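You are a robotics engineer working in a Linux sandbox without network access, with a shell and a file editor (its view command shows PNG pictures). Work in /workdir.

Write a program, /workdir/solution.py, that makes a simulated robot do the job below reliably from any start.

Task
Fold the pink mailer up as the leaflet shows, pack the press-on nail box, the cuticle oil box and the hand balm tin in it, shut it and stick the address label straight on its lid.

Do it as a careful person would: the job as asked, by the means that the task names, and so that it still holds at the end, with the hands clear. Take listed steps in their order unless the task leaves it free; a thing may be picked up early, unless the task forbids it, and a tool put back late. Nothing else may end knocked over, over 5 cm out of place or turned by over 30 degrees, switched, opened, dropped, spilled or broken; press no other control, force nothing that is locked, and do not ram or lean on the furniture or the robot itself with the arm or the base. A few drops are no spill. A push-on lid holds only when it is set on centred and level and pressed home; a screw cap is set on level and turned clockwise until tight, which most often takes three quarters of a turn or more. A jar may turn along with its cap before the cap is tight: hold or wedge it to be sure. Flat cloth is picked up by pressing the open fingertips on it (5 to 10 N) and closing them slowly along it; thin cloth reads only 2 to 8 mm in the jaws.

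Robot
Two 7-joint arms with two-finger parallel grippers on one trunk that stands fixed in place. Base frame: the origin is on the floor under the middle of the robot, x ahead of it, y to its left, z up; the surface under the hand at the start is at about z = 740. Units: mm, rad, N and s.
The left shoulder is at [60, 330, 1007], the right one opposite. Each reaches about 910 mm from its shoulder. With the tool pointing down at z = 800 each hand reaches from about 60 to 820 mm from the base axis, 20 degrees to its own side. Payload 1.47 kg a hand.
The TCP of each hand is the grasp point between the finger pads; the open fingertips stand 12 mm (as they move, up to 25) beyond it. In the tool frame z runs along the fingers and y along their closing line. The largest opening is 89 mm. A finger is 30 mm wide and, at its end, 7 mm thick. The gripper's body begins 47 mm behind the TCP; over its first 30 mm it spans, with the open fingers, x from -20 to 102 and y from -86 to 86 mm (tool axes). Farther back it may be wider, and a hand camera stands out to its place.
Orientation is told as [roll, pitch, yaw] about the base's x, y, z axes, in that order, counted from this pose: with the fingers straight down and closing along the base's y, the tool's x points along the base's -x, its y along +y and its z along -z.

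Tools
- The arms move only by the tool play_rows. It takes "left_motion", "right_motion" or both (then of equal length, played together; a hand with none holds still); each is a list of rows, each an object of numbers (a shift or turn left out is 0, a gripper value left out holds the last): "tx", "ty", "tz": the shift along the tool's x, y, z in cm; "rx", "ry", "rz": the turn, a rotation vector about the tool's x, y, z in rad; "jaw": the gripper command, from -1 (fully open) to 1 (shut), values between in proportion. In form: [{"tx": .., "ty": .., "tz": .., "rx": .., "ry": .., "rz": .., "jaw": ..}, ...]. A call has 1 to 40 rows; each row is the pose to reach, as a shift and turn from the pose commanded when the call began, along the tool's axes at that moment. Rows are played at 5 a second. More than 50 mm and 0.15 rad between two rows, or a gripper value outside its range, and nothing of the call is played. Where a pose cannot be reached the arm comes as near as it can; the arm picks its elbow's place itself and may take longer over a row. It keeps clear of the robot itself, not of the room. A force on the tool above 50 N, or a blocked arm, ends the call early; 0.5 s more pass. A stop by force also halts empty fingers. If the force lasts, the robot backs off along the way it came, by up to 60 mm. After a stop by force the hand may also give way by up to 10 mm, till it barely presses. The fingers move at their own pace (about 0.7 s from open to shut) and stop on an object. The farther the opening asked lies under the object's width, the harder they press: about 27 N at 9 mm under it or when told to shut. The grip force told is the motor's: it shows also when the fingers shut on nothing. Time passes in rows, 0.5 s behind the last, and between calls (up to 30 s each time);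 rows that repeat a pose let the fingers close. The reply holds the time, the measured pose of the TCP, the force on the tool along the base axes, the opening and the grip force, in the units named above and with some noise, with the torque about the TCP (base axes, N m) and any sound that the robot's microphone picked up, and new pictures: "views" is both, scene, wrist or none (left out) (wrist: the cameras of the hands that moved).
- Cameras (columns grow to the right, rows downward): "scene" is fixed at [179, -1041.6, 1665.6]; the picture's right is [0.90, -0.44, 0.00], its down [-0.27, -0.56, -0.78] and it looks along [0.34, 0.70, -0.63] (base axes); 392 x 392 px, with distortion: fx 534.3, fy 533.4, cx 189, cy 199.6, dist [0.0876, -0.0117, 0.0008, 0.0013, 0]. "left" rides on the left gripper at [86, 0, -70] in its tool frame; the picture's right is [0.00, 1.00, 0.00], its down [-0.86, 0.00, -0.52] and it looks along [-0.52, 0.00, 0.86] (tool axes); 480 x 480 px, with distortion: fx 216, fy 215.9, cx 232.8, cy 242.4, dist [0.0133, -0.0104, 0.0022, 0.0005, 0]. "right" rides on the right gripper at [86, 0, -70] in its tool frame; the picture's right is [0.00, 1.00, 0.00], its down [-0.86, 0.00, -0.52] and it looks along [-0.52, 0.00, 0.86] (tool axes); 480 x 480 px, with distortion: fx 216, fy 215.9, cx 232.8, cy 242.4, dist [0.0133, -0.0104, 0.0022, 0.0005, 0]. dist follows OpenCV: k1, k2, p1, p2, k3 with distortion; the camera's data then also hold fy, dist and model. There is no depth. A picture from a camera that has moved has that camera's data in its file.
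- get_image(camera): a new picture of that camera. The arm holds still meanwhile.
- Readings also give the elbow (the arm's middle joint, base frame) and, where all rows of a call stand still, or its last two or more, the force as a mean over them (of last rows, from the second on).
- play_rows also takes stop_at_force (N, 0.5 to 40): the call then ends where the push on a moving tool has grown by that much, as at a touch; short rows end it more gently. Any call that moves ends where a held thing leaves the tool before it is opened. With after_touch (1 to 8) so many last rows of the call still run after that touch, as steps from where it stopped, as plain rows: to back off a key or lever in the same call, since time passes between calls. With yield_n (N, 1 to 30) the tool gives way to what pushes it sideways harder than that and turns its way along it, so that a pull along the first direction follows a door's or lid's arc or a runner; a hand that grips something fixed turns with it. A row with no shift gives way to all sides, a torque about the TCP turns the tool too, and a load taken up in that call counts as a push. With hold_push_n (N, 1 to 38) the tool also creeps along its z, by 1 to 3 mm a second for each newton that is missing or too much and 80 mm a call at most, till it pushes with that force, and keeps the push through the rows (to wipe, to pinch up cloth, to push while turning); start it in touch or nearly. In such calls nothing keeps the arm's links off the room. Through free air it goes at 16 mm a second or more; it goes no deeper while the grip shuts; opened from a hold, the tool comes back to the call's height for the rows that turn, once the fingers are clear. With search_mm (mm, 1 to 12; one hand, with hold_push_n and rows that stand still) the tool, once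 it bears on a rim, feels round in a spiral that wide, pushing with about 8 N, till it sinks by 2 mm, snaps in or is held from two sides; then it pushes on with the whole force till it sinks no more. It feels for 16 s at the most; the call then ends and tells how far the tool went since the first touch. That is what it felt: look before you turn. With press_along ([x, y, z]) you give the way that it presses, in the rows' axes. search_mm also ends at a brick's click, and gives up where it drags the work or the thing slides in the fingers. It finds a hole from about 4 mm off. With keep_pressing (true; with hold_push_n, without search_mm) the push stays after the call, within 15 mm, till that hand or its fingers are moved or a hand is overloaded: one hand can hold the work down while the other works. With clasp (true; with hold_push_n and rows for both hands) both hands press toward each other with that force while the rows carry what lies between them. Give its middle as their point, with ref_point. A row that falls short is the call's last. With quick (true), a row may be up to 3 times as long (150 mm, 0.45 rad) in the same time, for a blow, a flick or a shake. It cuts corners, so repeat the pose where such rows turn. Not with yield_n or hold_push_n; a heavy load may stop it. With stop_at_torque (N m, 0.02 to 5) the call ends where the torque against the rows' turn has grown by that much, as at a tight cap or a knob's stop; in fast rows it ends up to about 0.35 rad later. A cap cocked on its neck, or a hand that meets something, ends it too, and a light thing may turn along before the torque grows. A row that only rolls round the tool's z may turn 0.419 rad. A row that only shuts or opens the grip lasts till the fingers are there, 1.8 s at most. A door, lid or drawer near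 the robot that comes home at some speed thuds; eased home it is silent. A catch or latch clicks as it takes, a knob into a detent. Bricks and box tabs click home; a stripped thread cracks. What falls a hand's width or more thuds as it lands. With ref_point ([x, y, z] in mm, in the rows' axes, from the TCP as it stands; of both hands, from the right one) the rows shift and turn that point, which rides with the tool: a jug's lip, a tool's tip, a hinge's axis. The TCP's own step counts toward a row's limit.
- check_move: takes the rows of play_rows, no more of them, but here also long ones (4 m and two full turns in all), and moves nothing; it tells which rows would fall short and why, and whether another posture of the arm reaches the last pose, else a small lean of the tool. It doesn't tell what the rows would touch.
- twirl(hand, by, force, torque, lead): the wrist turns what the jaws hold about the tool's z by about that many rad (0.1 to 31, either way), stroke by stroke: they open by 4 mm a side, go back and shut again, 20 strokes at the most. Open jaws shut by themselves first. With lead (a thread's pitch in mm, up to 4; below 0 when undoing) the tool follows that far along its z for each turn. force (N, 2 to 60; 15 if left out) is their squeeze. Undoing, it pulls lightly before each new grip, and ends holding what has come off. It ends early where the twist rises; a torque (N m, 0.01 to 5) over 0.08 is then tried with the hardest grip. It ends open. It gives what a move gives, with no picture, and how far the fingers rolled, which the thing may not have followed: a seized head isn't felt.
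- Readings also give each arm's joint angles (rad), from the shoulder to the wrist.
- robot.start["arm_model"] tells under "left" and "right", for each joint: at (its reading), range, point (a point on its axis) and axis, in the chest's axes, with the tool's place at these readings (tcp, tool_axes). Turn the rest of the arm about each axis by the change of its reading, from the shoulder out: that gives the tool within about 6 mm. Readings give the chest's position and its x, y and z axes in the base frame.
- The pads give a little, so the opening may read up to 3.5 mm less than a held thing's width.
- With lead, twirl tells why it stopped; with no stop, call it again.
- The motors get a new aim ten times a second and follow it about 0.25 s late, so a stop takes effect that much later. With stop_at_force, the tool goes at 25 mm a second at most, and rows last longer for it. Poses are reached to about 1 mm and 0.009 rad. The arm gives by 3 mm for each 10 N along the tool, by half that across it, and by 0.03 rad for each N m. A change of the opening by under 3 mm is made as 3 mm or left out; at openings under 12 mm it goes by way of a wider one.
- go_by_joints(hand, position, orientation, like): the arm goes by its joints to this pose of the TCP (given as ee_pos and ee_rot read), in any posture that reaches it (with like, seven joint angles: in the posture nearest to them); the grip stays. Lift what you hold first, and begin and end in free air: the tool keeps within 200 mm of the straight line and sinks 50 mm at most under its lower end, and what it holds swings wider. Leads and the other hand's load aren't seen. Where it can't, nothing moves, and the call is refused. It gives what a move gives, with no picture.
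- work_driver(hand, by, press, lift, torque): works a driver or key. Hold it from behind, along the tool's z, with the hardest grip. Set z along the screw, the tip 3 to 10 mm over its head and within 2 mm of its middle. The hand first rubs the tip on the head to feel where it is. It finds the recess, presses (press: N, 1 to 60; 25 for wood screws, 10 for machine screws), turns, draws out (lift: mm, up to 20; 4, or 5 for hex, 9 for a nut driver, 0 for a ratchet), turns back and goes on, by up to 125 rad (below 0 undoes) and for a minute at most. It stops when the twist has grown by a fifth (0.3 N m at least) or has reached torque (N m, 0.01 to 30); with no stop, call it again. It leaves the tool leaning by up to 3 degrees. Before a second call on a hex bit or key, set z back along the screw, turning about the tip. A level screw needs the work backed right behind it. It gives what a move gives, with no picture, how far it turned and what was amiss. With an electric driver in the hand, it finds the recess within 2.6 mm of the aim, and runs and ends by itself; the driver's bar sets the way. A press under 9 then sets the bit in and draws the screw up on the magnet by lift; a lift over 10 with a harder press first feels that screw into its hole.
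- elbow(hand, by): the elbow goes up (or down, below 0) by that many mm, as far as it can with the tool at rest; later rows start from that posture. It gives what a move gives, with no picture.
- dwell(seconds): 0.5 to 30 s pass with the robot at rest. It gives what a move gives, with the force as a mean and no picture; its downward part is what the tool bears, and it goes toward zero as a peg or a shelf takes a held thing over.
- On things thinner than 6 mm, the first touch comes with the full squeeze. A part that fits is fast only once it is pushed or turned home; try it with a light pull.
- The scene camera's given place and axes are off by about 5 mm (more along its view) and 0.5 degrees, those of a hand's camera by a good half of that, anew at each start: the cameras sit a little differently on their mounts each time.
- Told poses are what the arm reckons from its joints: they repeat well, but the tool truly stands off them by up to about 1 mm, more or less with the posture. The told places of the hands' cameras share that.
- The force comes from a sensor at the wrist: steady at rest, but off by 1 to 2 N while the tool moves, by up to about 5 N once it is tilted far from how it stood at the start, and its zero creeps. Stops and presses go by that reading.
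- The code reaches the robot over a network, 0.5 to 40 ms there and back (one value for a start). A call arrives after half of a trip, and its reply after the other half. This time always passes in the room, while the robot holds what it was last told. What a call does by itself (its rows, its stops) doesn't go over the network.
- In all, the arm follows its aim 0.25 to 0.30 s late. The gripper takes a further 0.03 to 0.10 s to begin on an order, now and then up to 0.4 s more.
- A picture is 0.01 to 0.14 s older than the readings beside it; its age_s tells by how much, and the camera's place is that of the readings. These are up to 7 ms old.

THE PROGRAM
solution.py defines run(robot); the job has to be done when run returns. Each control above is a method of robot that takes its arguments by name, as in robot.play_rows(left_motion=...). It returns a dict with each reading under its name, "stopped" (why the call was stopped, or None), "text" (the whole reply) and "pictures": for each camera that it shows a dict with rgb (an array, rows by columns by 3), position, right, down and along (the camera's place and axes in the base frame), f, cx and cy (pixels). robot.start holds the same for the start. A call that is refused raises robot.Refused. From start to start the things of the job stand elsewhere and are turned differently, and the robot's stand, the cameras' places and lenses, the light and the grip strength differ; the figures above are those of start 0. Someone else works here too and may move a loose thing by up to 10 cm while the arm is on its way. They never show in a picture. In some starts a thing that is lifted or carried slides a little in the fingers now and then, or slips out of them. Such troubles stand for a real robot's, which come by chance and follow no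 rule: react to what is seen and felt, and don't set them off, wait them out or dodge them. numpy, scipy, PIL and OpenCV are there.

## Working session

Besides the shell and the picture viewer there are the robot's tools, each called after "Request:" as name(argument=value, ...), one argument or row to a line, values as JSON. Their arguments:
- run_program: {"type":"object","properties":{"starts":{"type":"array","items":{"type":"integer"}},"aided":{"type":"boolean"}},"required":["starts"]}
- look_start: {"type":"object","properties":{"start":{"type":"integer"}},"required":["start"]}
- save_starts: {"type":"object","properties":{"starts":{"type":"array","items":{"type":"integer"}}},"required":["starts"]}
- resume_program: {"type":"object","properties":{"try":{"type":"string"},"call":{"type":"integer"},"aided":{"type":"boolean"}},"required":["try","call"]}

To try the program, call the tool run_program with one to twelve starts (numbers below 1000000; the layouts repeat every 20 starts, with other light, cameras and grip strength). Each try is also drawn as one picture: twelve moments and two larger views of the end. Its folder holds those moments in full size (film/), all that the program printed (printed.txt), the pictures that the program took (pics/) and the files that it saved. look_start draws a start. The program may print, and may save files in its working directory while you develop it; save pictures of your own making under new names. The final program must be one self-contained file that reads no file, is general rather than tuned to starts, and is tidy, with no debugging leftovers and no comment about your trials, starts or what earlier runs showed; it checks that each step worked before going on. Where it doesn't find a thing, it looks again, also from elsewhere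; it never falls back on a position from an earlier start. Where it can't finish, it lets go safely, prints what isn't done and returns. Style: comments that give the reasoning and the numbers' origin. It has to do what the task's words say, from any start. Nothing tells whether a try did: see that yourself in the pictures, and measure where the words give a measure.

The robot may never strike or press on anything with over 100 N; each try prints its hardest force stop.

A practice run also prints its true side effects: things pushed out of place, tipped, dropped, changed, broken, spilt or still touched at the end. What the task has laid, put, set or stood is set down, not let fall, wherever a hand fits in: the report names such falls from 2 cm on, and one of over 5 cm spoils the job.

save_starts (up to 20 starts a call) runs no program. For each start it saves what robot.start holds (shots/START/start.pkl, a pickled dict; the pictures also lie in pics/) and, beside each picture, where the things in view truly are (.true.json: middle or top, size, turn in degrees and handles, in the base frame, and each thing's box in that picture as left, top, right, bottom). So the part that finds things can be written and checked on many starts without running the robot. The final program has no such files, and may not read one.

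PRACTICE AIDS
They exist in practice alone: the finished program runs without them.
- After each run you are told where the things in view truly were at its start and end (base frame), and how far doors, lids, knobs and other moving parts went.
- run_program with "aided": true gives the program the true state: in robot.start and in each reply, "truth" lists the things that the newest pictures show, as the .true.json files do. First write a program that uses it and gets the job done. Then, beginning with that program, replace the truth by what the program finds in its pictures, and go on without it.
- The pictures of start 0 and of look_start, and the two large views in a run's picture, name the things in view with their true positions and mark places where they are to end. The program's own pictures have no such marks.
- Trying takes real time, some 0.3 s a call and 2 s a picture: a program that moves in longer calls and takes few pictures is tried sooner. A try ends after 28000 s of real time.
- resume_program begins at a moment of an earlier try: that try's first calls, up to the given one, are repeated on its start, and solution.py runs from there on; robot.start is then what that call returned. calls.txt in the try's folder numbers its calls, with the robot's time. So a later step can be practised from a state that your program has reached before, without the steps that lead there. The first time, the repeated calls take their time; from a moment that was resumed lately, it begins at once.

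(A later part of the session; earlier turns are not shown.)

```bash
cd /workdir && cat src/e_fold.py
```

```text
# ---------------------------------------------------------------- folding the tray
# A crease that is bent and let go keeps only about 0.57 of (bend - 10 degrees), so every panel is
# bent far past the angle at which it is to stay. All poses are worked out in the mailer's frame.

HELD_CARD = (1.5, 5.0)                           # the opening with one layer of card in the jaws
HELD_SIDE = (7.0, 12.0)                          # and with the three layers of a rolled side wall
FLAPS = [(-223, 223, -60, 60)]                   # room that the side panels take while they lie flat
BLANK = FLAPS + [(-150, 150, -118, 118), (-136, 136, 118, 225), (-83, 83, 225, 283)]
# Corners of the shut fingers' end, from its middle: the pads, and the ribs on their backs.
FINGER_END = np.array([(i * x, j * y, z) for x, y, z in ((15, 6, 0), (8, 12.6, -7.5))
                       for i in (-1, 1) for j in (-1, 1)])


def holds(arms, side, limits=HELD_CARD):
    return limits[0] < arms.gap(side) < limits[1]


def against(point, normal, R):
    """Shut fingers that just touch the face of the card whose middle is at `point`."""
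    return tips_at(point + normal * (MID + (-(FINGER_END @ R.T) @ normal).max()), R, 0)


def push_to_edge(bench):
    """Flat card can't be picked off the table, so slide the blank until its front wall overhangs
    the edge by 34 mm. Fingertips pressed on it slip as readily as it does; instead they stand on the
    table in the two corners behind the side panels, which also turns it square."""
    arms = bench.arms

    def behind(frame, room, w):
        # The lean lifts the cameras over the feeder.
        return {s: arms.eased(s, frame(tips_at((s * 174, 62 + room, w), aim((s * 0.12, 0, -1), s * X), 0)))
                for s in NAME}

    def paths(*stops):
        return {s: [stop[s] for stop in stops] for s in NAME}

    for attempt in range(6):
        box, goal = bench.box, bench.roomiest(BLANK, [bench.edge + 84], (0, bench.mailer["y"]))
        shift, turn = goal.origin - box.origin, goal.yaw - box.yaw
        if shift[0] > -6 and abs(turn) < 4:
            return
        arms.fly(behind(box, 8, 120))
        bench.see_mailer([LEFT, RIGHT])
        if np.linalg.norm(bench.box.origin - box.origin) > 5:
            continue
        arms.play(paths(behind(box, 8, 3.5)))
        n = int(np.hypot(np.linalg.norm(shift), 3 * turn) / 8) + 2
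        way = [behind(Frame(box.origin + shift * t, box.yaw + turn * t), 0, 2.5) for t in np.linspace(0, 1, n)]
        arms.play(paths(*[behind(box, 8, 2.5)] * 4, *way, way[-1]), hold_push_n=4)
        arms.play(paths(behind(goal, 5, 10), behind(goal, 5, 120)))
        bench.mailer.update(x=goal.origin[0], y=goal.origin[1], yaw=goal.yaw)
        bench.see_mailer([LEFT, RIGHT])
    raise Trouble("the blank could not be slid to the table's edge")


def wall_grip(side, gap=0):
    """Jaws 26 mm deep on the upright front wall. The hand tilts 20 degrees to its own side, so that
    both hands fit on the wall."""
    return tips_at((side * 31, -WALL_V, 35.5), aim((-side * np.tan(np.radians(20)), 0, -1), side * X), gap)


def take_wall(bench, side):
    """Grip the front wall from above, which also draws it upright, and free the other hand."""
    arms = bench.arms
    if bench.holder == side:
        return
    bench.inspect(side, 270, {"front": 25})
    if bench.mailer["front"] < 50:
        raise Trouble("the front wall does not stand up")
    arms.fly({side: bench.box(wall_grip(side, 70)).backed(60)})
    arms.move(side, bench.box(wall_grip(side, 70)))
    arms.move(side, *[bench.box(wall_grip(side, gap)) for gap in (55, 40, 25, 10, 0, 0, 0)])
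    if not holds(arms, side, (1.5, 8)):
        raise Trouble("the front wall could not be gripped")
    if bench.holder:
        let_go(bench, bench.holder)
    bench.holder, bench.mailer["front"] = side, 88.0


def take_side(bench, side):
    """Grip a rolled side wall from above, unless that hand has kept hold of it."""
    arms = bench.arms
    if bench.holder == side:
        return
    bench.inspect(side, 25, {"lid": 4}, spread=True)
    pose = bench.box(tips_at((side * EAR_U, -15, 30), aim(-Z, -Y), 0))
    arms.fly({side: pose.raised(70).opened(36)})
    arms.move(side, pose.opened(36))
    arms.grip(side, 0)
    if not holds(arms, side, HELD_SIDE):
        raise Trouble(f"the {NAME[side]} wall could not be gripped")
    bench.holder = side


def let_go(bench, side):
    bench.arms.grip(side, 25, rows=4)
    bench.arms.move(side, bench.arms.at[side].backed(70))


def pin(bench, side, u, v):
    """Hold the card down with the shut fingertips, leaning out of the other hand's way."""
    pose = bench.arms.eased(side, bench.box(tips_at((u, v, 12), aim((-0.4 * side, -0.3, -1), side * X), 0)))
    bench.arms.fly({side: pose.raised(35)})
    bench.arms.move(side, pose)
    bench.arms.press(side, 25, keep=True)


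def wall_push(side, u, wall):
    """Shut fingers under the front wall, 40 mm from its crease. They lean by 32 degrees, so up to
    58 the wall's edge rides on them, and from there on their tips push its face."""
    c, s = cos_sin(wall)
    along, outward = vec(0, -c, s), vec(0, -s, -c)
    crease, R = vec(u, -WALL_V, MID), aim((0, np.tan(np.radians(32)), -1), -side * X)
    if wall > 58:
        return against(crease + along * 40, outward, R)
    back = np.cross(X, R[:, 2])
    return tips_at(crease + along * 58.5 + outward * MID - back * 12.6 + R[:, 2] * 30, R, 0)


def raise_front_wall(bench):
    """One hand pins the floor. The other reaches under the overhanging wall and pushes it over to
    135 degrees, which leaves it at 65. Then it can be taken from above."""
    arms = bench.arms
    if bench.mailer["front"] > 50:
        return take_wall(bench, LEFT)
    push_to_edge(bench)
    # The farther hand pushes, on the far part of the wall: a nearer arm would have to fold up.
    # The pin stands in line with the push, or the blank would turn about it.
    box, side = bench.box, LEFT if bench.mailer["y"] < 0 else RIGHT
    u = np.clip(box.origin[1] - side * 60, -60, 60)
    under = box(wall_push(side, u, -10))
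    bench.hover(side, 90, 0)
    pin(bench, -side, u, 35)
    arms.fly({side: under.shifted(box.way(0, -40, 70))})
    path = [box(wall_push(side, u, a)) for a in (*range(-10, 136, 5), 135, *range(120, 59, -15))]
    arms.move(side, under.shifted(box.way(0, -30, 0)), *path, path[-1].backed(70))
    arms.move(-side, arms.at[-side].backed(50))
    for hand in (side, -side):
        bench.hover(hand, 270)
    bench.mailer["front"] = 65.0
    take_wall(bench, LEFT)


def crease_back_wall(bench):
    """The long lid hangs on the back wall and would give first, so the crease is made from the other
    side: the lid is pinned and the floor swung over the back wall by the front wall, to 145 degrees,
    where the ears meet the side panels. Set down again, the wall stands at about 60 degrees."""
    arms = bench.arms
    take_wall(bench, LEFT)
    arms.ease(LEFT)
    bench.see_mailer([RIGHT, LEFT], {"front": 5})
    grip = bench.box.local(arms.at[LEFT]).turned(-X, vec(0, -WALL_V, MID), 90 - bench.mailer["front"])
    # Near enough for the hand to reach over, with the crease on the table and clear of the leaflet.
    x = np.clip(400, bench.edge - 40, bench.edge + 20)
    here = bench.roomiest(BLANK, [x], (x, np.clip(bench.mailer["y"], -60, 20)), tall=[(-223, 223, 60, 165)])

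    def swung(box, floor, wall, lift=0.0):
        return box(grip.turned(-X, vec(0, -WALL_V, MID), wall - 90)
                   .turned(-X, vec(0, WALL_V, MID), floor)).raised(lift)

    def wall(floor):
        return np.interp(floor, (0, 100, 145), (90, -10, -25))      # keeps the hand nearly upright

    bench.slide(LEFT, here)
    # From 25 degrees on, a lid that an earlier swing has left standing lies low enough to be pinned.
    arms.move(LEFT, *[swung(here, a, wall(a)) for a in range(5, 26, 5)])
    pin(bench, RIGHT, 60, 180)
    arms.move(LEFT, *[swung(here, a, wall(a)) for a in range(30, 121, 5)])
    # Past the upright the crease can no longer skid through under the hand, and the pin can go.
    away = arms.at[RIGHT].backed(30)
    arms.move(RIGHT, away, away.shifted(here.way(150, -20, 120)))
    arms.move(LEFT, *[swung(here, a, wall(a), -1) for a in (*range(125, 146, 5), 145, 145)])
    there = place_for_ears(bench, LEFT)
    arms.move(LEFT, *[swung(here, a, wall(a), (145 - a) / 6) for a in range(140, 99, -5)],
              swung(there, 95, -10, 8),
              *[swung(there, a, max(-10, 90 - 1.25 * a), min(8, a / 10)) for a in range(90, -1, -5)])
    bench.mailer.update(x=there.origin[0], y=there.origin[1], back=60.0)
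    if not holds(arms, LEFT):
        raise Trouble("the front wall slipped out of the fingers")
    bench.inspect(RIGHT, 270, {"back": 10, "lid": 4, "front": 4})
    if bench.mailer["back"] < 50:
        raise Trouble("the back wall does not stand up")


def tray_xs(bench):
    """From where the whole floor lies on the table to a little behind that."""
    return bench.edge + np.arange(65, 131, 5.0)


def place_for_ears(bench, side):
    """The right hand needs room by the feeder; the left one for getting under the left panel later."""
    if side == RIGHT:
        return bench.roomiest(FLAPS, tray_xs(bench), (450, -40), tall=[(0, 290, -110, 90), (0, 265, 90, 145)])
    return bench.roomiest(FLAPS, tray_xs(bench), (450, -80), low=[(-255, 0, -40, 10)])


def ear_push(side, end, wall, ear, lean, out=34, up=22, forward=0):
    """Shut fingers behind the ear of that wall, `out` from its crease and `up` along the wall."""
    c, s = cos_sin(wall)
    along, inward = vec(0, end * c, s), vec(0, -end * s, c)
    c, s = cos_sin(ear)
    point = vec(side * EAR_U, end * WALL_V, MID) + along * up + (side * X * c + inward * s) * out
    R = aim(-Z - side * X * np.tan(np.radians(lean)) + Y * np.tan(np.radians(forward)), -Y)
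    return against(point, side * X * s - inward * c, R)


def fold_ears(bench, side):
    """Sweep both ears of one side round to 170 degrees, which leaves them at about 85. The hand
    comes back the same way, so that it doesn't brush them open."""
    arms = bench.arms
    take_wall(bench, -side)
    bench.slide(-side, place_for_ears(bench, side))
    bench.inspect(side, 25, {"back": 5, "lid": 4, "front": 4}, spread=True)
    box, wall = bench.box, bench.mailer["back"]
    sweep = (*range(-10, 171, 12), 170, *range(150, 69, -20))

    def front(ear):
        return arms.eased(side, box(ear_push(side, FRONT, 90, ear, 15)))

    def back(ear):
        # The hand starts out sideways to get in under the wing, and ends leaning away from the lid.
        return box(ear_push(side, BACK, wall, ear, np.interp(ear, (45, 100), (40, 15)),
                            np.interp(ear, (0, 60), (42, 34)), np.interp(ear, (0, 60), (22, 18)),
                            np.interp(ear, (45, 100), (0, 10 + max(0, wall - 65)))))

    arms.fly({side: front(-20).raised(70)})
    arms.move(side, front(-20), *map(front, sweep), front(70).raised(60))
    beside = back(-15).shifted(box.way(side * 32, 0, 25))
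    arms.move(side, beside.shifted(box.way(0, -60, 30)), beside, back(-15))
    arms.move(side, *map(back, sweep), back(70).shifted(box.way(side * 30, -30, 60)))
    bench.mailer.update({("front ear", side): 85.0, ("back ear", side): 85.0})
    arms.fly({side: Pose(box.point(side * 235, -20, 210), upright(side, 25), OPEN)})


def square_walls(bench):
    """A side panel only rolls over ears whose walls stand upright, so the right hand must hold both
    walls at once, by the tips of both right ears. Pulled upright and let go, the back wall stops 10
    degrees higher than before, and then the tips are just near enough for one grip. Pushed down, the
    pads slide on the front ear and take the back ear along."""
    arms = bench.arms
    take_wall(bench, LEFT)
    bench.slide(LEFT, place_for_ears(bench, LEFT))
    bench.inspect(RIGHT, 25, {"back": 5, "lid": 4, "front": 4}, spread=True)
    box, leaning = bench.box, bench.mailer["back"]

    def on_back_ear(wall, u, gap):
        return box(tips_at((u, 22, 22), aim((0, 0.3, -1), -Y), gap).turned(X, vec(0, WALL_V, MID), wall - 90))

    def on_tips(u, v, w, gap):
        return box(tips_at((u, v, w), aim((0, 0.05, -1), -Y), gap))

    closing = np.linspace(EAR_U + 3, EAR_U, 5)
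    arms.fly({RIGHT: on_back_ear(leaning, closing[0], 30).backed(55)})
    arms.move(RIGHT, on_back_ear(leaning, closing[0], 30), *[on_back_ear(leaning, u, 0) for u in closing])
    if not holds(arms, RIGHT):
        raise Trouble("the right back ear could not be gripped")
    arms.move(RIGHT, *[on_back_ear(a, EAR_U, 0) for a in (*np.linspace(leaning, 88, 6), 88)])
    arms.move(RIGHT, *[on_back_ear(a, EAR_U, 0) for a in (84, 80, 76, 72, 72)])
    arms.grip(RIGHT, 26, rows=4)
    arms.move(RIGHT, on_tips(closing[0], 4, 27, 26), *[on_tips(u, 4, 27, 0) for u in closing])
    arms.move(RIGHT, on_tips(EAR_U, -4, -1, 0), step=3, stop_at_force=38)
    arms.ease(RIGHT)
    if not holds(arms, RIGHT):
        raise Trouble("the right ears could not be gripped")
    let_go(bench, LEFT)
    bench.holder = None
    bench.mailer.update({"back": 89.0, "front": 88.0, ("front ear", RIGHT): 90.0, ("back ear", RIGHT): 90.0})


# The fingertips' way round a side panel: u, w, the hand's lean and its opening. Shut fingers raise
# the panel; from the top on the outer finger backs the outer wall while the inner one draws the
# panel's far half over the ears and down.
ROLL = [(206, 9.5, 45, 0), (182, 54, 45, 0), (144, 81, 45, 0), (114.6, 81, 52, 25), (94, 68.5, 52, 46),
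        (81.7, 54, 35, 47), (80.4, 40.3, 20, 41), (84, 33, 10, 31), (85, 24, 4, 29), (86, 16, 0, 30)]


def roll_side(bench, side):
    """Roll a side panel over the ears until its tabs click into the floor, and keep hold of it."""
    arms = bench.arms
    bench.inspect(side, 25, {"back": 3, "lid": 4, "front": 3}, spread=True)
    box, held = bench.box, arms.at[-side]

    def at(u, w, lean, gap):
        c, s = cos_sin(lean)
        return box(tips_at((side * u, -15, w), aim((-side * s, 0, -c), -Y), gap))

    def locks():
        """A pinch bends the inner wall home, and its tabs catch in their slots. They sink a little
        with each pinch that follows, and all the way under a push on the wall's top."""
        for attempt in range(6):
            u = EAR_U - 5 * (attempt == 0)
            arms.move(side, *[at(u, 14, 0, 0)] * 8)
            if "click" in arms.heard and holds(arms, side, HELD_SIDE):
                return True
            if attempt and not holds(arms, side, HELD_SIDE):
                break
            arms.move(side, *[at(u, 14, 0, 36)] * 4)
            if attempt in (1, 3):
                arms.move(side, at(u, 76, 0, 36), *[at(u, 76, 0, 0)] * 3, at(u, 66, 0, 0))
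                arms.press(side, 15)
                arms.move(side, at(u, 72, 0, 0), *[at(u, 72, 0, 36)] * 3)
                if arms.move(side, at(u, 50, 0, 36), stop_at_force=6):
                    break
                arms.move(side, at(u, 14, 0, 36))
        arms.move(side, *[arms.at[side].opened(50)] * 3, at(130, 110, 20, 50))
        return False

    # The other hand tips the tray by 5.5 degrees: the panel's end rises 30 mm, room for the fingers.
    tipped = held.turned(box.way(0, -side, 0), box.point(-side * OUTER_U, 0, 0), 5.5)
    arms.heard = ""
    for _ in range(2):
        arms.fly({side: at(262, 90, 45, 0)})
        arms.play({side: [at(262, 60, 45, 0), at(226, 9.5, 45, 0), at(*ROLL[0]), at(*ROLL[0])],
                   -side: [tipped, tipped, tipped, held]})
        arms.move(side, *[at(*key) for key in between(ROLL, 4)])
        if locks():
            break
    else:
        raise Trouble(f"the {NAME[side]} wall did not lock")
    bench.mailer.update({("outer", side): 90.0, ("top", side): 81.0, ("inner", side): 99.0,
                         ("front ear", side): 90.0, ("back ear", side): 90.0})
    arms.grip(-side, 30, rows=4)
    arms.move(-side, arms.at[-side].raised(85))
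    bench.holder = side


def fold_right_ears(bench):
    fold_ears(bench, RIGHT)


def fold_left_ears(bench):
    fold_ears(bench, LEFT)


def roll_left_side(bench):
    square_walls(bench)
    roll_side(bench, LEFT)


def roll_right_side(bench):
    take_side(bench, LEFT)
    # The right hand works from far out, so it needs room beside or before the feeder.
    bench.slide(LEFT, bench.roomiest([(-100, 223, -60, 60)], tray_xs(bench), (450, 40),
                                     tall=[(0, 370, -130, 45)], low=[(0, 255, -60, 60)]))
    roll_side(bench, RIGHT)
```

```bash
cd /workdir && cat src/a_base.py src/d_bench.py src/y_main.py src/z_dev.py
```

```text
import re
from contextlib import suppress
from typing import NamedTuple, Optional

import cv2
import numpy as np
from scipy.spatial.transform import Rotation

X, Y, Z = np.eye(3)
LEFT, RIGHT = -1, 1                      # a side is also the sign of u on that side of the mailer
NAME = {LEFT: "left", RIGHT: "right"}


class Trouble(Exception):
    """A step did not work and there is no way left to mend it."""


class Slipped(Trouble):
    """What was being carried has left the fingers."""

    def __init__(self):
        super().__init__("the thing in the hand slipped out")


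# ---------------------------------------------------------------- geometry

def vec(*parts):
    return np.array(parts, float)


def unit(v):
    return np.asarray(v, float) / np.linalg.norm(v)


def cos_sin(deg):
    return np.cos(np.radians(deg)), np.sin(np.radians(deg))


def rot(axis, deg):
    return cv2.Rodrigues(unit(axis) * np.radians(deg))[0]


def rotvec(R):
    return Rotation.from_matrix(R).as_rotvec()


def aim(along, camera_side):
    """Tool axes with the fingers pointing `along` and the camera towards `camera_side`."""
    z = unit(along)
    x = unit(camera_side - z * (z @ camera_side))
    return np.c_[x, np.cross(z, x), z]


DOWN = aim(-Z, -X)                       # the orientation that the robot calls [0, 0, 0]
OPEN = 89.0
WRIST = 247.0                            # from the TCP back to the wrist
REACH = 340.0, 680.0                     # from the shoulder to the wrist, with a margin to both ends


def upright(side, yaw):
    """Fingers down, with the camera towards the robot (0), the other hand (90) or outwards (270)."""
    return rot(Z, -side * yaw) @ DOWN


def tip_length(gap):
    """How far the fingertips stand beyond the TCP: they swing on 58.8 mm links, 25 at the most."""
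    return 25.0 - 58.8 + np.sqrt(58.8 ** 2 - (gap / 2 - 8) ** 2)


class Pose(NamedTuple):
    """A pose of the TCP and the opening to ask for (None leaves the fingers alone)."""
    p: np.ndarray
    R: np.ndarray
    gap: Optional[float] = None

    def shifted(self, by):
        return self._replace(p=self.p + by)

    def raised(self, mm):
        return self.shifted(Z * mm)

    def backed(self, mm):
        return self.shifted(-self.R[:, 2] * mm)

    def opened(self, gap):
        return self._replace(gap=gap)

    def turned(self, axis, point, deg):
        R = rot(axis, deg)
        return Pose(point + R @ (self.p - point), R @ self.R, self.gap)


def tips_at(point, R, gap):
    """The pose that puts the middle between the fingertips at `point`."""
    return Pose(np.asarray(point, float) - R[:, 2] * tip_length(gap), R, gap)


class Frame:
    """A level frame: origin and turn about the vertical. Calling it maps a pose to the base."""

    def __init__(self, origin, yaw):
        self.origin, self.yaw, self.R = np.asarray(origin, float), float(yaw), rot(Z, yaw)

    def __call__(self, pose):
        return Pose(self.origin + self.R @ pose.p, self.R @ pose.R, pose.gap)

    def local(self, pose):
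        return Pose(self.R.T @ (pose.p - self.origin), self.R.T @ pose.R, pose.gap)

    def point(self, *uvw):
        return self.origin + self.R @ vec(*uvw)

    def way(self, *uvw):
        return self.R @ vec(*uvw)


def between(keys, steps):
    """The rows of `keys` with `steps` equal steps from each to the next, without the first."""
    keys = np.array(keys, float)
    return [a + (b - a) * (i + 1) / steps for a, b in zip(keys, keys[1:]) for i in range(steps)]


# ---------------------------------------------------------------- the arms

class Arms:
    """Both arms, driven by absolute poses. Paths and goals are dicts keyed by side."""

    ROW_MM, ROW_RAD = 48.0, 0.145        # just inside what play_rows allows between two rows

    def __init__(self, robot):
        self.robot, self.reply, self.heard, self.carrying = robot, robot.start, "", None
        self.at = {side: self.measured(side) for side in NAME}
        chest, axes = vec(*robot.start["chest position"]), np.array(robot.start["chest axes"])
        self.shoulder = {side: chest + robot.start["arm_model"][NAME[side]]["point"][1] @ axes for side in NAME}

    def reading(self, side, what):
        return np.array(self.reply[f"{NAME[side]}_{what}"], float)

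    def measured(self, side):
        R = Rotation.from_euler("xyz", self.reading(side, "ee_rot")).as_matrix() @ DOWN
        return Pose(self.reading(side, "ee_pos"), R)

    def gap(self, side):
        return float(self.reading(side, "grip_width"))

    def take(self, reply):
        self.reply = reply
        self.heard += " ".join(line for line in reply["text"].split("\n") if "heard" in line)

    def rows(self, side, poses):
        start, rows = self.at[side], []
        for pose in poses:
            numbers = np.r_[start.R.T @ (pose.p - start.p) / 10, rotvec(start.R.T @ pose.R)]
            rows.append(dict(zip(("tx", "ty", "tz", "rx", "ry", "rz"), map(float, numbers))))
            if pose.gap is not None:
                rows[-1]["jaw"] = float(np.clip(1 - 2 * pose.gap / OPEN, -1, 1))
        return rows

    def subdivided(self, paths, mm, rad):
        out = {side: [self.at[side]] for side in paths}
        for goals in zip(*paths.values()):
            legs = [(out[side], out[side][-1], goal, rotvec(out[side][-1].R.T @ goal.R))
                    for side, goal in zip(paths, goals)]
            n = max(max(np.linalg.norm(b.p - a.p) / mm, np.linalg.norm(turn) / rad, 1)
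                    for _, a, b, turn in legs)
            n = int(np.ceil(n))
            for path, a, b, turn in legs:
                path += [Pose(a.p + (b.p - a.p) * t, a.R @ cv2.Rodrigues(turn * t)[0], b.gap)
                         for t in np.arange(1, n + 1) / n]
        return {side: path[1:] for side, path in out.items()}

    def play(self, paths, step=ROW_MM, **options):
        """Follow the paths. Returns True if a touch (stop_at_force) ended them early."""
        paths = self.subdivided(paths, step, self.ROW_RAD)
        while paths:
            part = {side: path[:40] for side, path in paths.items()}
            motions = {f"{NAME[side]}_motion": self.rows(side, path) for side, path in part.items()}
            self.take(self.robot.play_rows(**motions, **options))
            stopped, text = self.reply["stopped"], self.reply["text"]
            short = re.search(r"row (\d+): [^)]*short by ([\d.]+) mm", text)
            for side, path in part.items():
                lost = stopped or short or "hold_push_n" in options
                self.at[side] = self.measured(side) if lost else path[-1].opened(None)
            for side in NAME:
                # A hand that gave way or crept has a new aim; once it is free, that is where it is.
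                free = np.linalg.norm(self.reading(side, "force")) < 3
                if free and np.linalg.norm(self.measured(side).p - self.at[side].p) > 2.5:
                    self.at[side] = self.measured(side)
            done = 40
            if stopped and "held thing left" in stopped and self.carrying:
                raise Slipped()
            elif stopped and "held thing left" in stopped:
                # Card that springs off a finger also counts as a thing leaving the hand.
                done = int(re.search(r"stopped in row (\d+)", text).group(1)) - 1
            elif stopped and "stop_at_force" in options:
                return True
            elif stopped:
                raise Trouble(f"a move was stopped: {stopped}")
            elif short and float(short.group(2)) > 15:
                raise Trouble("a pose was out of reach")
            elif short:
                done = int(short.group(1))               # a row that falls short ends the call
            paths = {side: path[done:] for side, path in paths.items() if path[done:]}
            paths = paths and self.subdivided(paths, self.ROW_MM, self.ROW_RAD)
        return False

    def move(self, side, *poses, **options):
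        return self.play({side: poses}, **options)

    def grip(self, side, gap, rows=5):
        """Work the fingers in place and tell the opening at which they end."""
        self.move(side, *[self.at[side].opened(gap)] * rows)
        return self.gap(side)

    @staticmethod
    def lean_and_yaw(R, near):
        """Split an orientation into a lean from the vertical and the yaw nearest to `near`."""
        axis = np.cross(-Z, R[:, 2])
        lean = axis / max(np.linalg.norm(axis), 1e-9) * np.arctan2(np.linalg.norm(axis), -R[2, 2])
        level = cv2.Rodrigues(-lean)[0] @ R @ DOWN.T
        return lean, near + (np.degrees(np.arctan2(level[1, 0], level[0, 0])) - near + 180) % 360 - 180

    def fly(self, goals):
        """Go straight through free air, turning the way round that keeps the wrist off its stop.
        The last joint is at its middle with the camera pointing away from the shoulder, which over
        the table is a yaw of about 150 degrees for the left hand and -150 for the right."""
        ends = {}
        for side, goal in goals.items():
            ends[side] = (self.at[side], *self.lean_and_yaw(self.at[side].R, -side * self.yaw(side)),
                          goal, *self.lean_and_yaw(goal.R, -side * 150))
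        n = max(max(np.linalg.norm(b.p - a.p) / 45, 1,
                    np.hypot(np.linalg.norm(lean1 - lean0), np.radians(yaw1 - yaw0)) / 0.135)
                for a, lean0, yaw0, b, lean1, yaw1 in ends.values())
        n = int(np.ceil(n))
        self.play({side: [Pose(a.p + (b.p - a.p) * t,
                               cv2.Rodrigues(lean0 + (lean1 - lean0) * t)[0]
                               @ rot(Z, yaw0 + (yaw1 - yaw0) * t) @ DOWN, b.gap)
                          for t in np.arange(1, n + 1) / n]
                   for side, (a, lean0, yaw0, b, lean1, yaw1) in ends.items()})

    def yaw(self, side):
        """The hand's yaw, counted as in `upright`."""
        wrist = np.degrees(self.reading(side, "joint angles")[6])
        return -side * self.lean_and_yaw(self.at[side].R, -side * (150 + wrist))[1]

    def in_order(self, side, spread):
        """Rows drag the upper arm round, in the end against its stops. The elbow belongs over the line
        to the hand, or `spread` 35 degrees outwards, which the wrist needs to lean out with its camera
        towards the robot."""
        angles = np.degrees(self.reading(side, "joint angles"))
        return abs(angles[2] - 90 * spread) < 30 and (angles[1] > 25 or not spread)

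    def turn(self, side, yaw, spread=False):
        """Turn the upright hand in free air, and put the arm in order."""
        p = self.at[side].p
        inwards = side * np.degrees(np.arctan2(*(p - self.shoulder[side])[1::-1]))
        like = vec(inwards, 0, 0, np.degrees(self.reading(side, "joint angles")[3]), 0, 65, inwards + yaw - 180)
        like += spread * vec(-90, 35, 95, 0, -35, 7, 15)
        if not self.in_order(side, spread) or abs(self.yaw(side) - yaw) > 90:
            with suppress(self.robot.Refused):
                self.take(self.robot.go_by_joints(hand=NAME[side], position=p.tolist(), like=np.radians(like).tolist(),
                                                  orientation=[0.0, 0.0, float(np.radians(-side * yaw))]))
                self.at[side] = self.measured(side) if self.reply["stopped"] else Pose(p, upright(side, yaw))
        if abs(self.yaw(side) - yaw) > 1:
            self.fly({side: Pose(p, upright(side, yaw))})

    def eased(self, side, pose):
        """The pose, leant about its fingertips if the arm would be stretched or folded up."""
        to_wrist = pose.backed(WRIST).p - self.shoulder[side]
        excess = np.linalg.norm(to_wrist) - np.clip(np.linalg.norm(to_wrist), *REACH)
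        return pose.turned(np.cross(to_wrist, Z), pose.backed(-tip_length(pose.gap)).p,
                           max(np.degrees(excess / WRIST), -14))

    def press(self, side, newtons, keep=False):
        """Creep straight down until the hand pushes with that force."""
        along = [float(c) for c in self.at[side].R.T @ -Z]
        self.take(self.robot.play_rows(**{f"{NAME[side]}_motion": [{}] * 6}, hold_push_n=newtons,
                                       press_along=along, keep_pressing=keep))
        self.at[side] = self.measured(side)

    def ease(self, side):
        """Give way until the load is gone: the arm yields 0.3 mm/N along the tool, half that across."""
        R = self.at[side].R
        self.move(side, self.at[side].shifted(R @ (R.T @ self.reading(side, "force") * (0.15, 0.15, 0.3))))


# ---------------------------------------------------------------- the bench

# The wrist's yaw, and how far ahead of, beside and above the blank's middle the hands look from.
SURVEY = [(25, 40, 150, 270), (110, 0, 175, 200), (190, -40, 150, 270), (270, 0, 150, 170), (280, 40, 110, 280)]


class Bench:
    """What is known of the table and the things on it, and the looking that keeps it up to date."""

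    def __init__(self, robot):
        self.robot, self.arms = robot, Arms(robot)
        self.mounts = {side: np.zeros(6) for side in NAME}
        # Until the blank has been seen: the middle of the room that both hands reach.
        self.mailer = {**FLAT, "x": 520.0, "y": 0.0, "z": 740.0, "yaw": -90.0}
        self.edge, self.things, self.holder, self.packed = None, {}, None, []

    @property
    def box(self):
        return frame_of(self.mailer)

    def look(self, *sides):
        return [View(self.robot.get_image(camera=NAME[side])["pictures"][NAME[side]], self.mounts[side])
                for side in sides]

    def survey(self):
        """Find the blank, the table's edge and the other things, and calibrate both cameras.
        Seen with the wrist turned four ways and from two heights, the blank's known outline tells
        each camera's error from the blank's own place and from the height of the table."""
        def coarsely(views):
            model, score = search(views, mailer_shape, self.mailer, PINK, self.mailer["z"], 320,
                                  range(-150, -29, 4), cell=4)
            self.mailer = model if score > 0.6 else self.mailer

        coarsely([View(self.robot.start["pictures"][NAME[side]], self.mounts[side]) for side in NAME])
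        for extra in (0, 30, 60):
            views, x, y = [], min(self.mailer["x"], 520), np.clip(self.mailer["y"], -120, 120)
            for yaw, ahead, aside, height in SURVEY:
                place = vec(x + ahead, y, self.mailer["z"] + height + extra)
                self.arms.fly({s: Pose(place - s * aside * Y, upright(s, yaw), 60) for s in NAME})
                for side in NAME:
                    self.arms.turn(side, yaw)
                views += self.look(LEFT, RIGHT)
            coarsely(views)
            model, agreeing = fit(views, mailer_shape, self.mailer, dict(x=10, y=10, z=1, yaw=5), PINK,
                                  list(self.mounts.values()))
            if agreeing > 600:
                self.mailer, self.edge = model, table_edge(views, model)
                for block, u in ((LABEL, 320), *((good, -280) for good in GOODS)):
                    x, y, z = self.box.point(u, 50, FEEDER.height * (block is LABEL))
                    self.things[block] = dict(x=x, y=y, z=z, yaw=-90.0)
                    self.find(block, views, 300)
                return
        raise Trouble("the flat mailer was not found")

    def find(self, block, views, span):
        """Look for a thing up to `span` from where it was last seen, and tell if it is there."""
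        model = self.things[block]
        yaws = [0] if block.round else range(-180, 0, 10)
        model, _ = search(views, block.shape, model, block.colour, model["z"] + block.height, span, yaws)
        model, agreeing = fit(views, block.shape, model, dict(x=10, y=10, yaw=10), block.colour, spacing=4)
        found = agreeing > 0.6 * block.length and likeness(views, block.shape(model), block.colour) > 0.6
        if found:
            self.things[block] = model
        return found

    def see_mailer(self, sides, angles=None):
        """Measure the mailer's place and the named creases (name: how far off it may be)."""
        views, free = self.look(*sides), {"x": 5, "y": 5, "yaw": 3, **(angles or {})}
        for attempt in range(3):
            model, agreeing = fit(views, mailer_shape, self.mailer, free, PINK)
            if likeness(views, mailer_shape(model), PINK) > 0.85 and agreeing > 150:
                self.mailer = model
                return views
            # It isn't where it was left: search around, and then once more with new pictures.
            views = self.look(*sides) if attempt else views
            yaws = self.mailer["yaw"] + np.arange(-44, 45, 4)
            self.mailer, _ = search(views[:1], mailer_shape, self.mailer, PINK, self.mailer["z"], 130, yaws)
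        raise Trouble("the mailer does not look as it should")

    def see_afresh(self):
        """Measure the mailer without relying on where it was, or on how its walls and lid stood."""
        views, yaws = self.look(LEFT, RIGHT), self.mailer["yaw"] + np.arange(-44, 45, 4)
        self.mailer, _ = search(views[:1], mailer_shape, self.mailer, PINK, self.mailer["z"], 130, yaws)
        loose = ["lid"] if self.mailer["outer", LEFT] else ["back", "front", "lid"]
        for name in loose:
            self.mailer = max(({**self.mailer, name: float(deg)} for deg in range(0, 91, 10)),
                              key=lambda model: likeness(views, mailer_shape(model), PINK))
        self.see_mailer([LEFT, RIGHT], dict.fromkeys(loose, 10))

    def clear_hands(self):
        """Set down what is carried, let go of everything and wait beside the mailer."""
        arms, carrier = self.arms, self.arms.carrying
        arms.carrying = self.holder = None
        with suppress(Trouble, self.robot.Refused):
            if carrier:
                arms.move(carrier, arms.at[carrier].raised(self.mailer["z"] - arms.at[carrier].p[2]), stop_at_force=3)
        for side in NAME:
            with suppress(Trouble, self.robot.Refused):
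                if arms.at[side].p[2] < self.mailer["z"] + 190:
                    arms.grip(side, min(arms.gap(side) + 22, OPEN), rows=4)
                    arms.move(side, arms.at[side].backed(70))
                self.hover(side, 270)

    def hover(self, side, yaw, gap=OPEN, spread=False):
        """Wait above the table, well beside the mailer: when the arm is put in order the hand swings
        by up to 90 mm inwards and 50 down, and its camera must still clear the lid."""
        now = self.arms.yaw(side)
        on_the_way = yaw if abs(now - yaw) < 90 else np.clip(now, 25, 280)
        self.arms.fly({side: Pose(self.box.point(side * 290, -30, 255), upright(side, on_the_way), gap)})
        self.arms.turn(side, yaw, spread)

    def inspect(self, side, yaw, angles, spread=False, out=140):
        """Bring that hand's camera close and measure the mailer with both cameras."""
        if abs(self.arms.yaw(side) - yaw) > 45 or not self.arms.in_order(side, spread):
            self.hover(side, yaw, spread=spread)
        self.arms.fly({side: Pose(self.box.point(side * out, -20, 210), upright(side, yaw), OPEN)})
        return self.see_mailer([side, -side], angles)

    def roomiest(self, body, xs, wish, tall=(), low=()):
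        """Where to put the mailer, square to the robot. The rectangles (u0, u1, v0, v1) of its `body`
        must keep off everything on the way there; of the room for the hands, `low` must be clear of
        everything and `tall` of the feeder. A nudge does the goods no harm, so they count less; with
        room to spare, the place nearest to `wish` wins."""
        places = np.stack(np.meshgrid(xs, np.arange(-220, 221, 5.0)), -1).reshape(-1, 2)
        cost = 0.003 * ((places - wish) ** 2).sum(1)
        now, label = self.box, frame_of(self.things[LABEL])
        feeder = dict(zip("xyz", label.point(0, FEEDER_BEHIND, -FEEDER.height)), yaw=label.yaw)
        for block, model in {**self.things, FEEDER: feeder}.items():
            points, depths = block.border(model)[:, :2], []
            for t in (0.25, 0.5, 0.75, 1):
                offsets = points - (now.origin[:2] * (1 - t) + places * t)[:, None]
                u, v = (offsets @ rot(Z, now.yaw * (1 - t) - 90 * t)[:2, :2]).T
                room = [] if t < 1 else [*low] if block in GOODS else [*low, *tall]
                depths += [np.min([u - u0, u1 - u, v - v0, v1 - v], 0).max(0) for u0, u1, v0, v1 in body + room]
            cost += (0.1 if block in GOODS else 1.0) * np.maximum(np.max(depths, 0) + 15, 0) ** 2
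        return Frame((*places[cost.argmin()], self.mailer["z"]), -90)

    def slide(self, side, goal):
        """Slide the mailer to `goal` with the hand that grips it, 1 mm up so that it doesn't bind."""
        pose = goal(self.box.local(self.arms.at[side]))
        self.arms.move(side, self.arms.at[side].raised(1), pose.raised(1), pose, step=20)
        self.mailer.update(x=goal.origin[0], y=goal.origin[1], yaw=goal.yaw)


def table_edge(views, blank):
    """The x of the table's front edge: where the dark floor turns to bright wood, before the blank."""
    centre, half, cell, found = (blank["x"] - 170, blank["y"]), 100, 2.0, []
    for view in views:
        wood = view.on_plane(view.mask(WOOD) * view.value, centre, blank["z"], half, cell)
        value = view.on_plane(view.value, centre, blank["z"], half, cell)
        rise = np.median((wood[3:] - value[:-3]) * (value[:-3] > 0), axis=1)
        if rise.max() > 20:
            found.append(centre[0] + (rise.argmax() + 1.5 - half) * cell)
    if not found:
        raise Trouble("the table's edge was not found")
    return float(np.median(found))


# ---------------------------------------------------------------- the job

# Each step, and how many steps to go back if it goes wrong: walls that can't be squared or rolled
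# point to ears that aren't in, and a lid that won't go in to flaps that aren't folded enough.
STEPS = [("find the things", Bench.survey, 0),
         ("raise the front wall", raise_front_wall, 0),
         ("raise the back wall", crease_back_wall, 0),
         ("fold the left ears in", fold_left_ears, 0),
         ("fold the right ears in", fold_right_ears, 0),
         ("roll the left side wall", roll_left_side, 2),
         ("roll the right side wall", roll_right_side, 0),
         ("set the tray in place", place_tray, 0),
         ("pack the goods", pack_goods, 0),
         ("fold the lid's flaps", crease_lid, 0),
         ("shut the lid", shut_lid, 1),
         ("lay the label on", lay_label, 0),
         ("press the label down", rub_label, 0)]


def run(robot):
    bench, number, failures = Bench(robot), 0, [0] * len(STEPS)
    unsure = False
    while number < len(STEPS) and max(failures) < 3:
        name, step, back = STEPS[number]
        try:
            if unsure:
                bench.see_afresh()
            step(bench)
            number, unsure = number + 1, False
        except (Trouble, robot.Refused) as trouble:
            print(f"Could not {name}: {trouble}.")
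            failures[number] += 1
            bench.clear_hands()
            number, unsure = number - back * (not unsure), number > 0
    bench.clear_hands()
    if number < len(STEPS):
        print(f"Not done: {', '.join(name for name, _, _ in STEPS[number:])}.")


# ---- development only
import pickle, time, traceback
np.set_printoptions(precision=1, suppress=True, linewidth=170)
def log(*a):
    DEV.f.write(' '.join(map(str, a)) + '\n'); DEV.f.flush()
def short_angles(truth):
    return ' '.join('%s=%.0f' % (''.join(w[0] for w in t['name'].split()[2:]).upper(), t['now']) for n, t in sorted(truth.items()) if 'now' in t and abs(t['now']) > 1.5)
class Logged:
    def __init__(s, r):
        s.r = r; s.start = r.start; s.Refused = r.Refused; s.n = 0; s.pics = 0; s.truth = {t['name']: t for t in r.start.get('truth', [])}; s.fresh = {}; s.f = open('log.txt', 'w')
    def __getattr__(s, name):
        def call(**kw):
            out = getattr(s.r, name)(**kw); s.n += 1
            s.fresh = {t['name']: t for t in out.get('truth', [])}; s.truth.update(s.fresh)
            notes = [l[:230] for l in out['text'].split('\n') if not l.startswith(('time', 'left_', 'right_', 'chest', 'left joints allow', 'right joints allow', 'stops so far', 'taken'))]
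            where = '/'.join('%s:%d' % (f.name, f.lineno) for f in traceback.extract_stack()[:-1] if f.filename == traceback.extract_stack()[-1].filename and f.name not in ('run', 'play', 'move', 'call', 'w', '<listcomp>'))
            if name == 'get_image':
                s.pics += 1; s.f.write('#%d picture %s\n' % (s.n, kw['camera'])); return out
            s.f.write('#%d %s t=%s %s %s %s %s\n' % (s.n, where, out.get('time'), name.replace('play_rows', ''), ''.join('%s%d' % (k[0], len(v)) for k, v in kw.items() if k.endswith('motion')), ' '.join('%s=%s' % (k, v) for k, v in kw.items() if not k.endswith('motion') and k != 'press_along'), ('!! ' + ' | '.join(notes)) if notes else ''))
            if 'left_ee_pos' in out:
                s.f.write('     ' + ''.join(' %s %s F%s w%.1f/%.0f q%s' % (h[0], np.array(out[h + '_ee_pos']).round().astype(int), np.array(out[h + '_force']).round().astype(int), out[h + '_grip_width'], out[h + '_finger_force'], np.degrees(out[h + '_joint angles']).round().astype(int)) for h in ('left', 'right')) + '\n')
            m = s.fresh.get('pink mailer')
            if s.fresh: s.f.write('      T %s %s\n' % (m and '(%d %d %d %d %d)' % (*m['centre'], m['yaw'], m['tilt']), short_angles(s.fresh)))
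            s.f.flush()
            return out
        return call
_fit = fit
def fit(views, shape, model, free, colour, *a, **k):
    m, ag = _fit(views, shape, model, free, colour, *a, **k)
    name = 'pink mailer' if shape is mailer_shape else getattr(getattr(shape, '__self__', None), 'name', 'address label'); t = DEV.truth.get(name)
    err = t and np.array([m['x'] - t['centre'][0], m['y'] - t['centre'][1], (m['yaw'] - t['yaw'] + 90) % 180 - 90])
    log('FIT', name, 'agree %.0f' % ag, 'like', round(float(likeness(views, shape(m), colour)), 2), [round(float(likeness([v], shape(m), colour)), 2) for v in views] if len(views) == 2 else '', ' '.join('%s=%.1f' % (k if isinstance(k, str) else k[0] + '%+d' % k[1], m[k]) for k in free), 'ERR', err, short_angles(DEV.truth) if shape is mailer_shape else '')
    DEV.fits.append((DEV.n, name, m, [(v.position, v.mount.copy()) for v in views])) if hasattr(DEV, 'fits') else None
    return m, ag
_search = search
def search(views, shape, model, *a, **k):
    m, sc = _search(views, shape, model, *a, **k)
    name = 'pink mailer' if shape is mailer_shape else shape.__self__.name; t = DEV.truth.get(name)
    log('SEARCH', name, 'score %.2f' % sc, 'moved', np.array([m['x'] - model['x'], m['y'] - model['y']]), 'ERR', t and np.array([m['x'] - t['centre'][0], m['y'] - t['centre'][1], (m['yaw'] - t['yaw'] + 90) % 180 - 90]), t and (t['centre'], t.get('tilt')))
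    return m, sc
_room = Bench.roomiest
def w(self, *a, **k):
    F = _room(self, *a, **k); log('ROOM', F.origin); return F
Bench.roomiest = w
RESUME = None
#RESUME
_run = run
class Enough(BaseException): pass
def run(robot):
    global DEV
    DEV = Logged(robot); DEV.__dict__['fits'] = []; states = {}; first = [0]
    if RESUME:
        first[0], DEV.n, st, at = pickle.loads(RESUME); init = Bench.__init__
        def w(bench, robot):
            init(bench, robot); bench.__dict__.update(st)
            bench.things = {b: st['things'][b.name] for b in GOODS + (LABEL,) if b.name in st['things']}
            bench.packed = [b for b in GOODS if b.name in st.get('packed', [])]; bench.arms.at = {s: Pose(*at[s]) for s in NAME}
        Bench.__init__ = w
    def wrap(number, name, step):
        def w(bench):
            if number < first[0]: return
            first[0] = 0
            st = {k: v for k, v in bench.__dict__.items() if k not in ('robot', 'arms')}; st['things'] = {b.name: m for b, m in bench.things.items()}; st['packed'] = [b.name for b in bench.packed]
            states.setdefault(number, pickle.dumps((number, DEV.n, st, {s: tuple(p) for s, p in bench.arms.at.items()}))); pickle.dump(states, open('states.pkl', 'wb'))
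            log('==== STEP', number, name, 'call', DEV.n)
            if number == LAST: raise Enough()
            try: step(bench)
            except (Trouble, robot.Refused) as e:
                print('TROUBLE in', number, 'call', DEV.n); log('TROUBLE', e); bench.look(LEFT, RIGHT); raise
            if number == 0: log('MOUNTS', bench.mounts, 'edge', bench.edge)
        return w
    STEPS[:] = [(name, wrap(i, name, step), back) for i, (name, step, back) in enumerate(STEPS)]
    try: _run(DEV); print('END')
    except Enough: print('ENOUGH')
    except Exception: print('CRASH', traceback.format_exc()[-600:])
    finally: pickle.dump(DEV.fits, open('fits.pkl', 'wb'))
LAST = None
```

```bash
cd /workdir && ls runs | tail -20; cat lc.py; python3 lc.py 067_39 "==== STEP 5" 60 | sed -E 's/ q\[[^]]*\]//g; s/ hand=.*//' | cut -c1-220
```

```text
064_start16
064_start19
065_start1
065_start16
065_start19
065_start3
066_start21
066_start23
066_start24
066_start27
066_start30
066_start33
066_start36
066_start39
067_start21
067_start23
067_start30
067_start33
067_start36
067_start39
# lc.py run [from-pattern] [max lines]: compact log
import sys,glob,re
d=sorted(glob.glob('/workdir/runs/'+(sys.argv[1].replace('_','_start') if '_' in sys.argv[1] else sys.argv[1]+'*')))[-1]; t=open(d+'/log.txt').read()
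if len(sys.argv)>2: t=t[re.search(sys.argv[2],t).start():]
t=re.sub(r'#\d+ picture \w+\n','',t); out=[]; last={}
for b in re.split(r'\n(?! )',t):
    L=b.split('\n'); h=L[0]
    if h.startswith('#'):
        h=re.sub(r'/(fly|move|grip|press|hover|inspect):\d+',r'/\1',h); h=re.sub(r'^(#\d+) (\w+:\d+/)*(\w+:\d+)',r'\1 \3',h)
        h=h.replace('; the commanded pose is now the measured one','').replace('; the commanded pose now lies on the row\'s line, as far along as the tool got','').replace('the force on the tool changed by as much as was asked','touch').replace('keep_pressing=','keep').replace('hold_push_n','push')
        s=h[:220]
        for l in L[1:]:
            for k,m in re.findall(r'([lr]) (\[[^\]]*\] F\[[^\]]*\] w\S+ q\[[^\]]*\])',l):
                m=re.sub(r'\[ ','[',re.sub(' +',' ',m)); v=[float(x) for x in re.findall(r'-?[\d.]+',m)[:7]]
                if k not in last or max(abs(a-c) for a,c in zip(v,last[k]))>2.5: s+=' |'+k+m; last[k]=v
            if l.strip().startswith('T'):
                m=re.match(r'\s*T (\([^)]*\)|None) ?(.*)',l); a=dict(x.split('=') for x in m.group(2).split()); a['M']=m.group(1)
                ch={k:v for k,v in a.items() if last.get(k)!=v and v!='None'}; last.update(ch)
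                if ch: s+=' T '+' '.join((k+'=' if k!='M' else '')+v for k,v in ch.items())
        out.append(s)
    else: out.append(re.sub(r'(ERR \[[^\]]*\]) [A-Z]+=.*',r'\1',h)[:220])
print('\n'.join(out[:int(sys.argv[3]) if len(sys.argv)>3 else 999]))
==== STEP 5 roll the left side wall call 96
ROOM [ 451.5 -140.   740.4]
#97 slide:730 t=179.8  l7   |l[392 -100 800] F[0 0 1] w3.1/25 |r[377 -310 950] F[0 0 0] w88.9/0 T BW=56 FW=89 LBE=80 LFE=84 RBE=82 RFE=84 (452 -141 742 -90 0)
#98 square_walls:990/inspect/hover/fly t=181.2  r4   |r[421 -430 995] F[0 0 0] w88.9/0
#99 square_walls:990/inspect/hover/turn:261 t=182.0 go_by_joints 
#100 square_walls:990/inspect/fly t=183.3  r4   |r[431 -280 950] F[0 0 0] w88.9/0
FIT pink mailer agree 378 like 1.0 [1.0, 1.0] x=451.2 y=-141.1 yaw=-89.8 back=54.9 lid=2.5 front=88.4 ERR [-0.8 -0.1  0.2]
#103 square_walls:1000/fly t=185.9  r5   |r[517 -238 855] F[0 0 0] w30.0/0 T L=6 (452 -140 742 -90 0)
#104 square_walls:1001 t=188.6  r7   |r[500 -236 803] F[-1 1 0] w2.7/25 T RBE=90
#105 square_walls:1004 t=191.3  r7   |r[468 -236 788] F[-2 1 0] w2.7/25 T BW=88 FW=90 (453 -141 742 -90 0)
#106 square_walls:1005 t=192.8  r5   |r[482 -236 797] F[-2 2 0] w3.1/25 T BW=73 FW=89
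#107 square_walls:1006/grip t=194.4  r4   |r[482 -236 798] F[0 0 0] w26.1/0 T BW=68 FW=90 RBE=82 (452 -140 742 -90 0)
#108 square_walls:1007 t=196.3  r6   |r[455 -237 792] F[1 -1 0] w3.1/25 T FW=89 RBE=89 RFE=89 (451 -141 742 -90 0)
#109 square_walls:1008 t=198.9  r10 stop_at_force=38  |r[452 -235 773] F[1 -3 21] w3.1/25 T BW=87 FW=92 RBE=90 RFE=90 (450 -140 742 -90 0)
#110 ease:284 t=199.6  r1   |r[449 -236 773] F[2 -1 5] w3.1/25 T BW=88 (448 -141 742 -90 0)
#111 let_go:843/grip t=201.3  l4   |l[392 -100 799] F[0 0 0] w25.0/0 T (448 -141 741 -90 0)
#112 let_go:844 t=203.1  l2   |l[392 -76 865] F[0 0 0] w25.0/0 T (447 -141 741 -90 0)
#113 roll_side:1027/inspect/hover/fly t=204.8  l6   |l[421 149 996] F[0 0 0] w88.9/0
#114 roll_side:1027/inspect/hover/turn:261 t=209.7 go_by_joints 
#115 roll_side:1027/inspect/fly t=211.0  l4   |l[431 -1 950] F[0 0 0] w88.9/0 T (446 -141 741 -90 0)
FIT pink mailer agree 480 like 1.0 [1.0, 1.0] x=446.1 y=-140.3 yaw=-90.1 back=88.8 lid=3.6 front=87.9 ERR [ 0.1  0.7 -0.1]
#118 roll_side:1059/fly t=213.4  l7   |l[431 139 847] F[0 0 0] w0.0/22
#119 roll_side:1060 t=214.9  l5r5   |l[432 82 767] F[0 1 0] w0.0/23 T LIW=7 LOW=10 LWT=8 (445 -141 742 -90 0)
#120 roll_side:1062 t=222.7  l36   |l[431 -55 781] F[0 -1 2] w28.5/0 T FW=91 LBE=90 LFE=90 LIW=58 LOW=90 LWT=99 (445 -141 741 -90 0)
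#121 locks:1039 t=224.8  l8   |l[432 -50 782] F[-2 4 8] w18.7/27 T LIW=88 LOW=89 LWT=80
#122 locks:1044 t=227.2  l4   |l[431 -51 778] F[0 0 0] w36.3/0 |r[447 -237 773] F[-1 -2 6] w3.1/25 T LIW=101 LOW=90 LWT=79 RBE=91 RFE=91 (445 -143 741 -90 0)
#123 locks:1039 t=229.3  l8   |l[432 -46 778] F[0 -2 0] w9.8/28 T LIW=100 LWT=80 RBE=90 RFE=90 (445 -141 742 -90 0)
#124 locks:1044 t=231.1  l4   |l[432 -46 778] F[0 0 0] w36.3/0 T LIW=99 (445 -141 741 -90 0)
#125 locks:1046 t=233.6  l6   |l[431 -46 831] F[0 0 0] w0.0/21
#126 locks:1047/press t=235.4  l6 push=15 keepFalse !! heard: click, click |l[431 -47 826] F[-4 4 14] w0.0/22 T LIW=93 LWT=86
#127 locks:1048 t=237.1  l4   |l[432 -44 829] F[0 0 0] w35.9/0
#128 locks:1049 t=238.2  l1 stop_at_force=6  |l[431 -46 814] F[0 0 0] w35.9/0
#129 locks:1051 t=239.1  l1   |l[431 -45 779] F[0 0 0] w35.9/0
#130 locks:1039 t=241.7  l8   |l[432 -46 779] F[0 0 0] w9.8/28 T LIW=94 (446 -140 742 -90 0)
#131 roll_side:1069/grip t=243.6  r4   |r[447 -235 772] F[0 0 0] w30.0/0 T RBE=83 RFE=84 (445 -141 742 -90 0)
#132 roll_side:1070 t=244.7  r2   |r[446 -237 856] F[0 0 0] w30.0/0 T (445 -140 742 -90 0)
==== STEP 6 roll the right side wall call 132
ROOM [451.5  15.  740.4]
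#133 slide:730 t=247.3  l10   |l[438 109 779] F[0 0 0] w9.4/28 T L=5 (451 14 742 -90 0)
#134 roll_side:1027/inspect/fly t=248.6  r4   |r[432 -125 951] F[-1 0 0] w88.5/0 T FW=90
FIT pink mailer agree 426 like 0.99 [0.99, 0.98] x=450.8 y=14.5 yaw=-90.4 back=88.0 lid=3.6 front=87.7 ERR [-0.2 -0.5 -0.4]
#137 roll_side:1059/fly t=250.8  r7   |r[434 -265 848] F[0 0 0] w0.0/21 T (451 15 742 -90 0)
#138 roll_side:1060 t=252.3  r5l5   |r[434 -209 767] F[-1 -1 -1] w0.0/21 T RIW=5 ROW=11 RWT=6 (451 15 743 -90 1)
#139 roll_side:1062 t=260.6  r36   |r[436 -71 782] F[0 2 1] w31.2/1 T RBE=90 RFE=90 RIW=54 ROW=90 RWT=99 (451 14 742 -90 0)
#140 locks:1039 t=262.8  r8   |l[438 112 778] F[1 4 0] w9.4/28 |r[436 -78 782] F[-1 -6 10] w9.4/29 T RIW=111 RWT=69 (452 17 742 -90 0)
#141 locks:1044 t=264.3  r4   |l[437 110 779] F[0 0 0] w9.4/28 |r[435 -75 779] F[0 0 0] w35.9/0 T RIW=101 RWT=78 (451 14 742 -90 0)
#142 locks:1039 t=266.5  r8   |r[435 -81 779] F[0 0 0] w9.4/28 T RWT=79 (451 15 742 -90 0)
#143 locks:1044 t=268.2  r4   |r[435 -81 779] F[0 0 0] w36.3/0 T RIW=100 RWT=80 (451 14 742 -90 0)
#144 locks:1046 t=270.8  r6   |r[435 -80 831] F[0 1 0] w0.0/20 T RIW=99
#145 locks:1047/press t=272.5  r6 push=15 keepFalse !! heard: click, click |r[435 -79 826] F[-3 -3 14] w0.0/22 T RIW=92 RWT=87 (451 15 742 -90 0)
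#146 locks:1048 t=274.2  r4   |r[435 -82 831] F[0 0 0] w35.9/0 T (451 14 742 -90 0)
#147 locks:1049 t=275.4  r1 stop_at_force=6  |r[435 -80 814] F[0 0 0] w35.9/0
#148 locks:1051 t=276.2  r1   |r[435 -80 778] F[0 0 0] w35.9/0
#149 locks:1039 t=278.7  r8   |r[436 -80 778] F[-1 -2 0] w9.8/28 T RIW=93 (451 15 742 -90 0)
#150 roll_side:1069/grip t=280.3  l4   |l[437 110 779] F[0 0 0] w30.4/0 T LIW=93 (452 15 742 -91 0)
#151 roll_side:1070 t=281.2  l2   |l[438 110 864] F[0 0 0] w30.4/0
==== STEP 7 set the tray in place call 151
```

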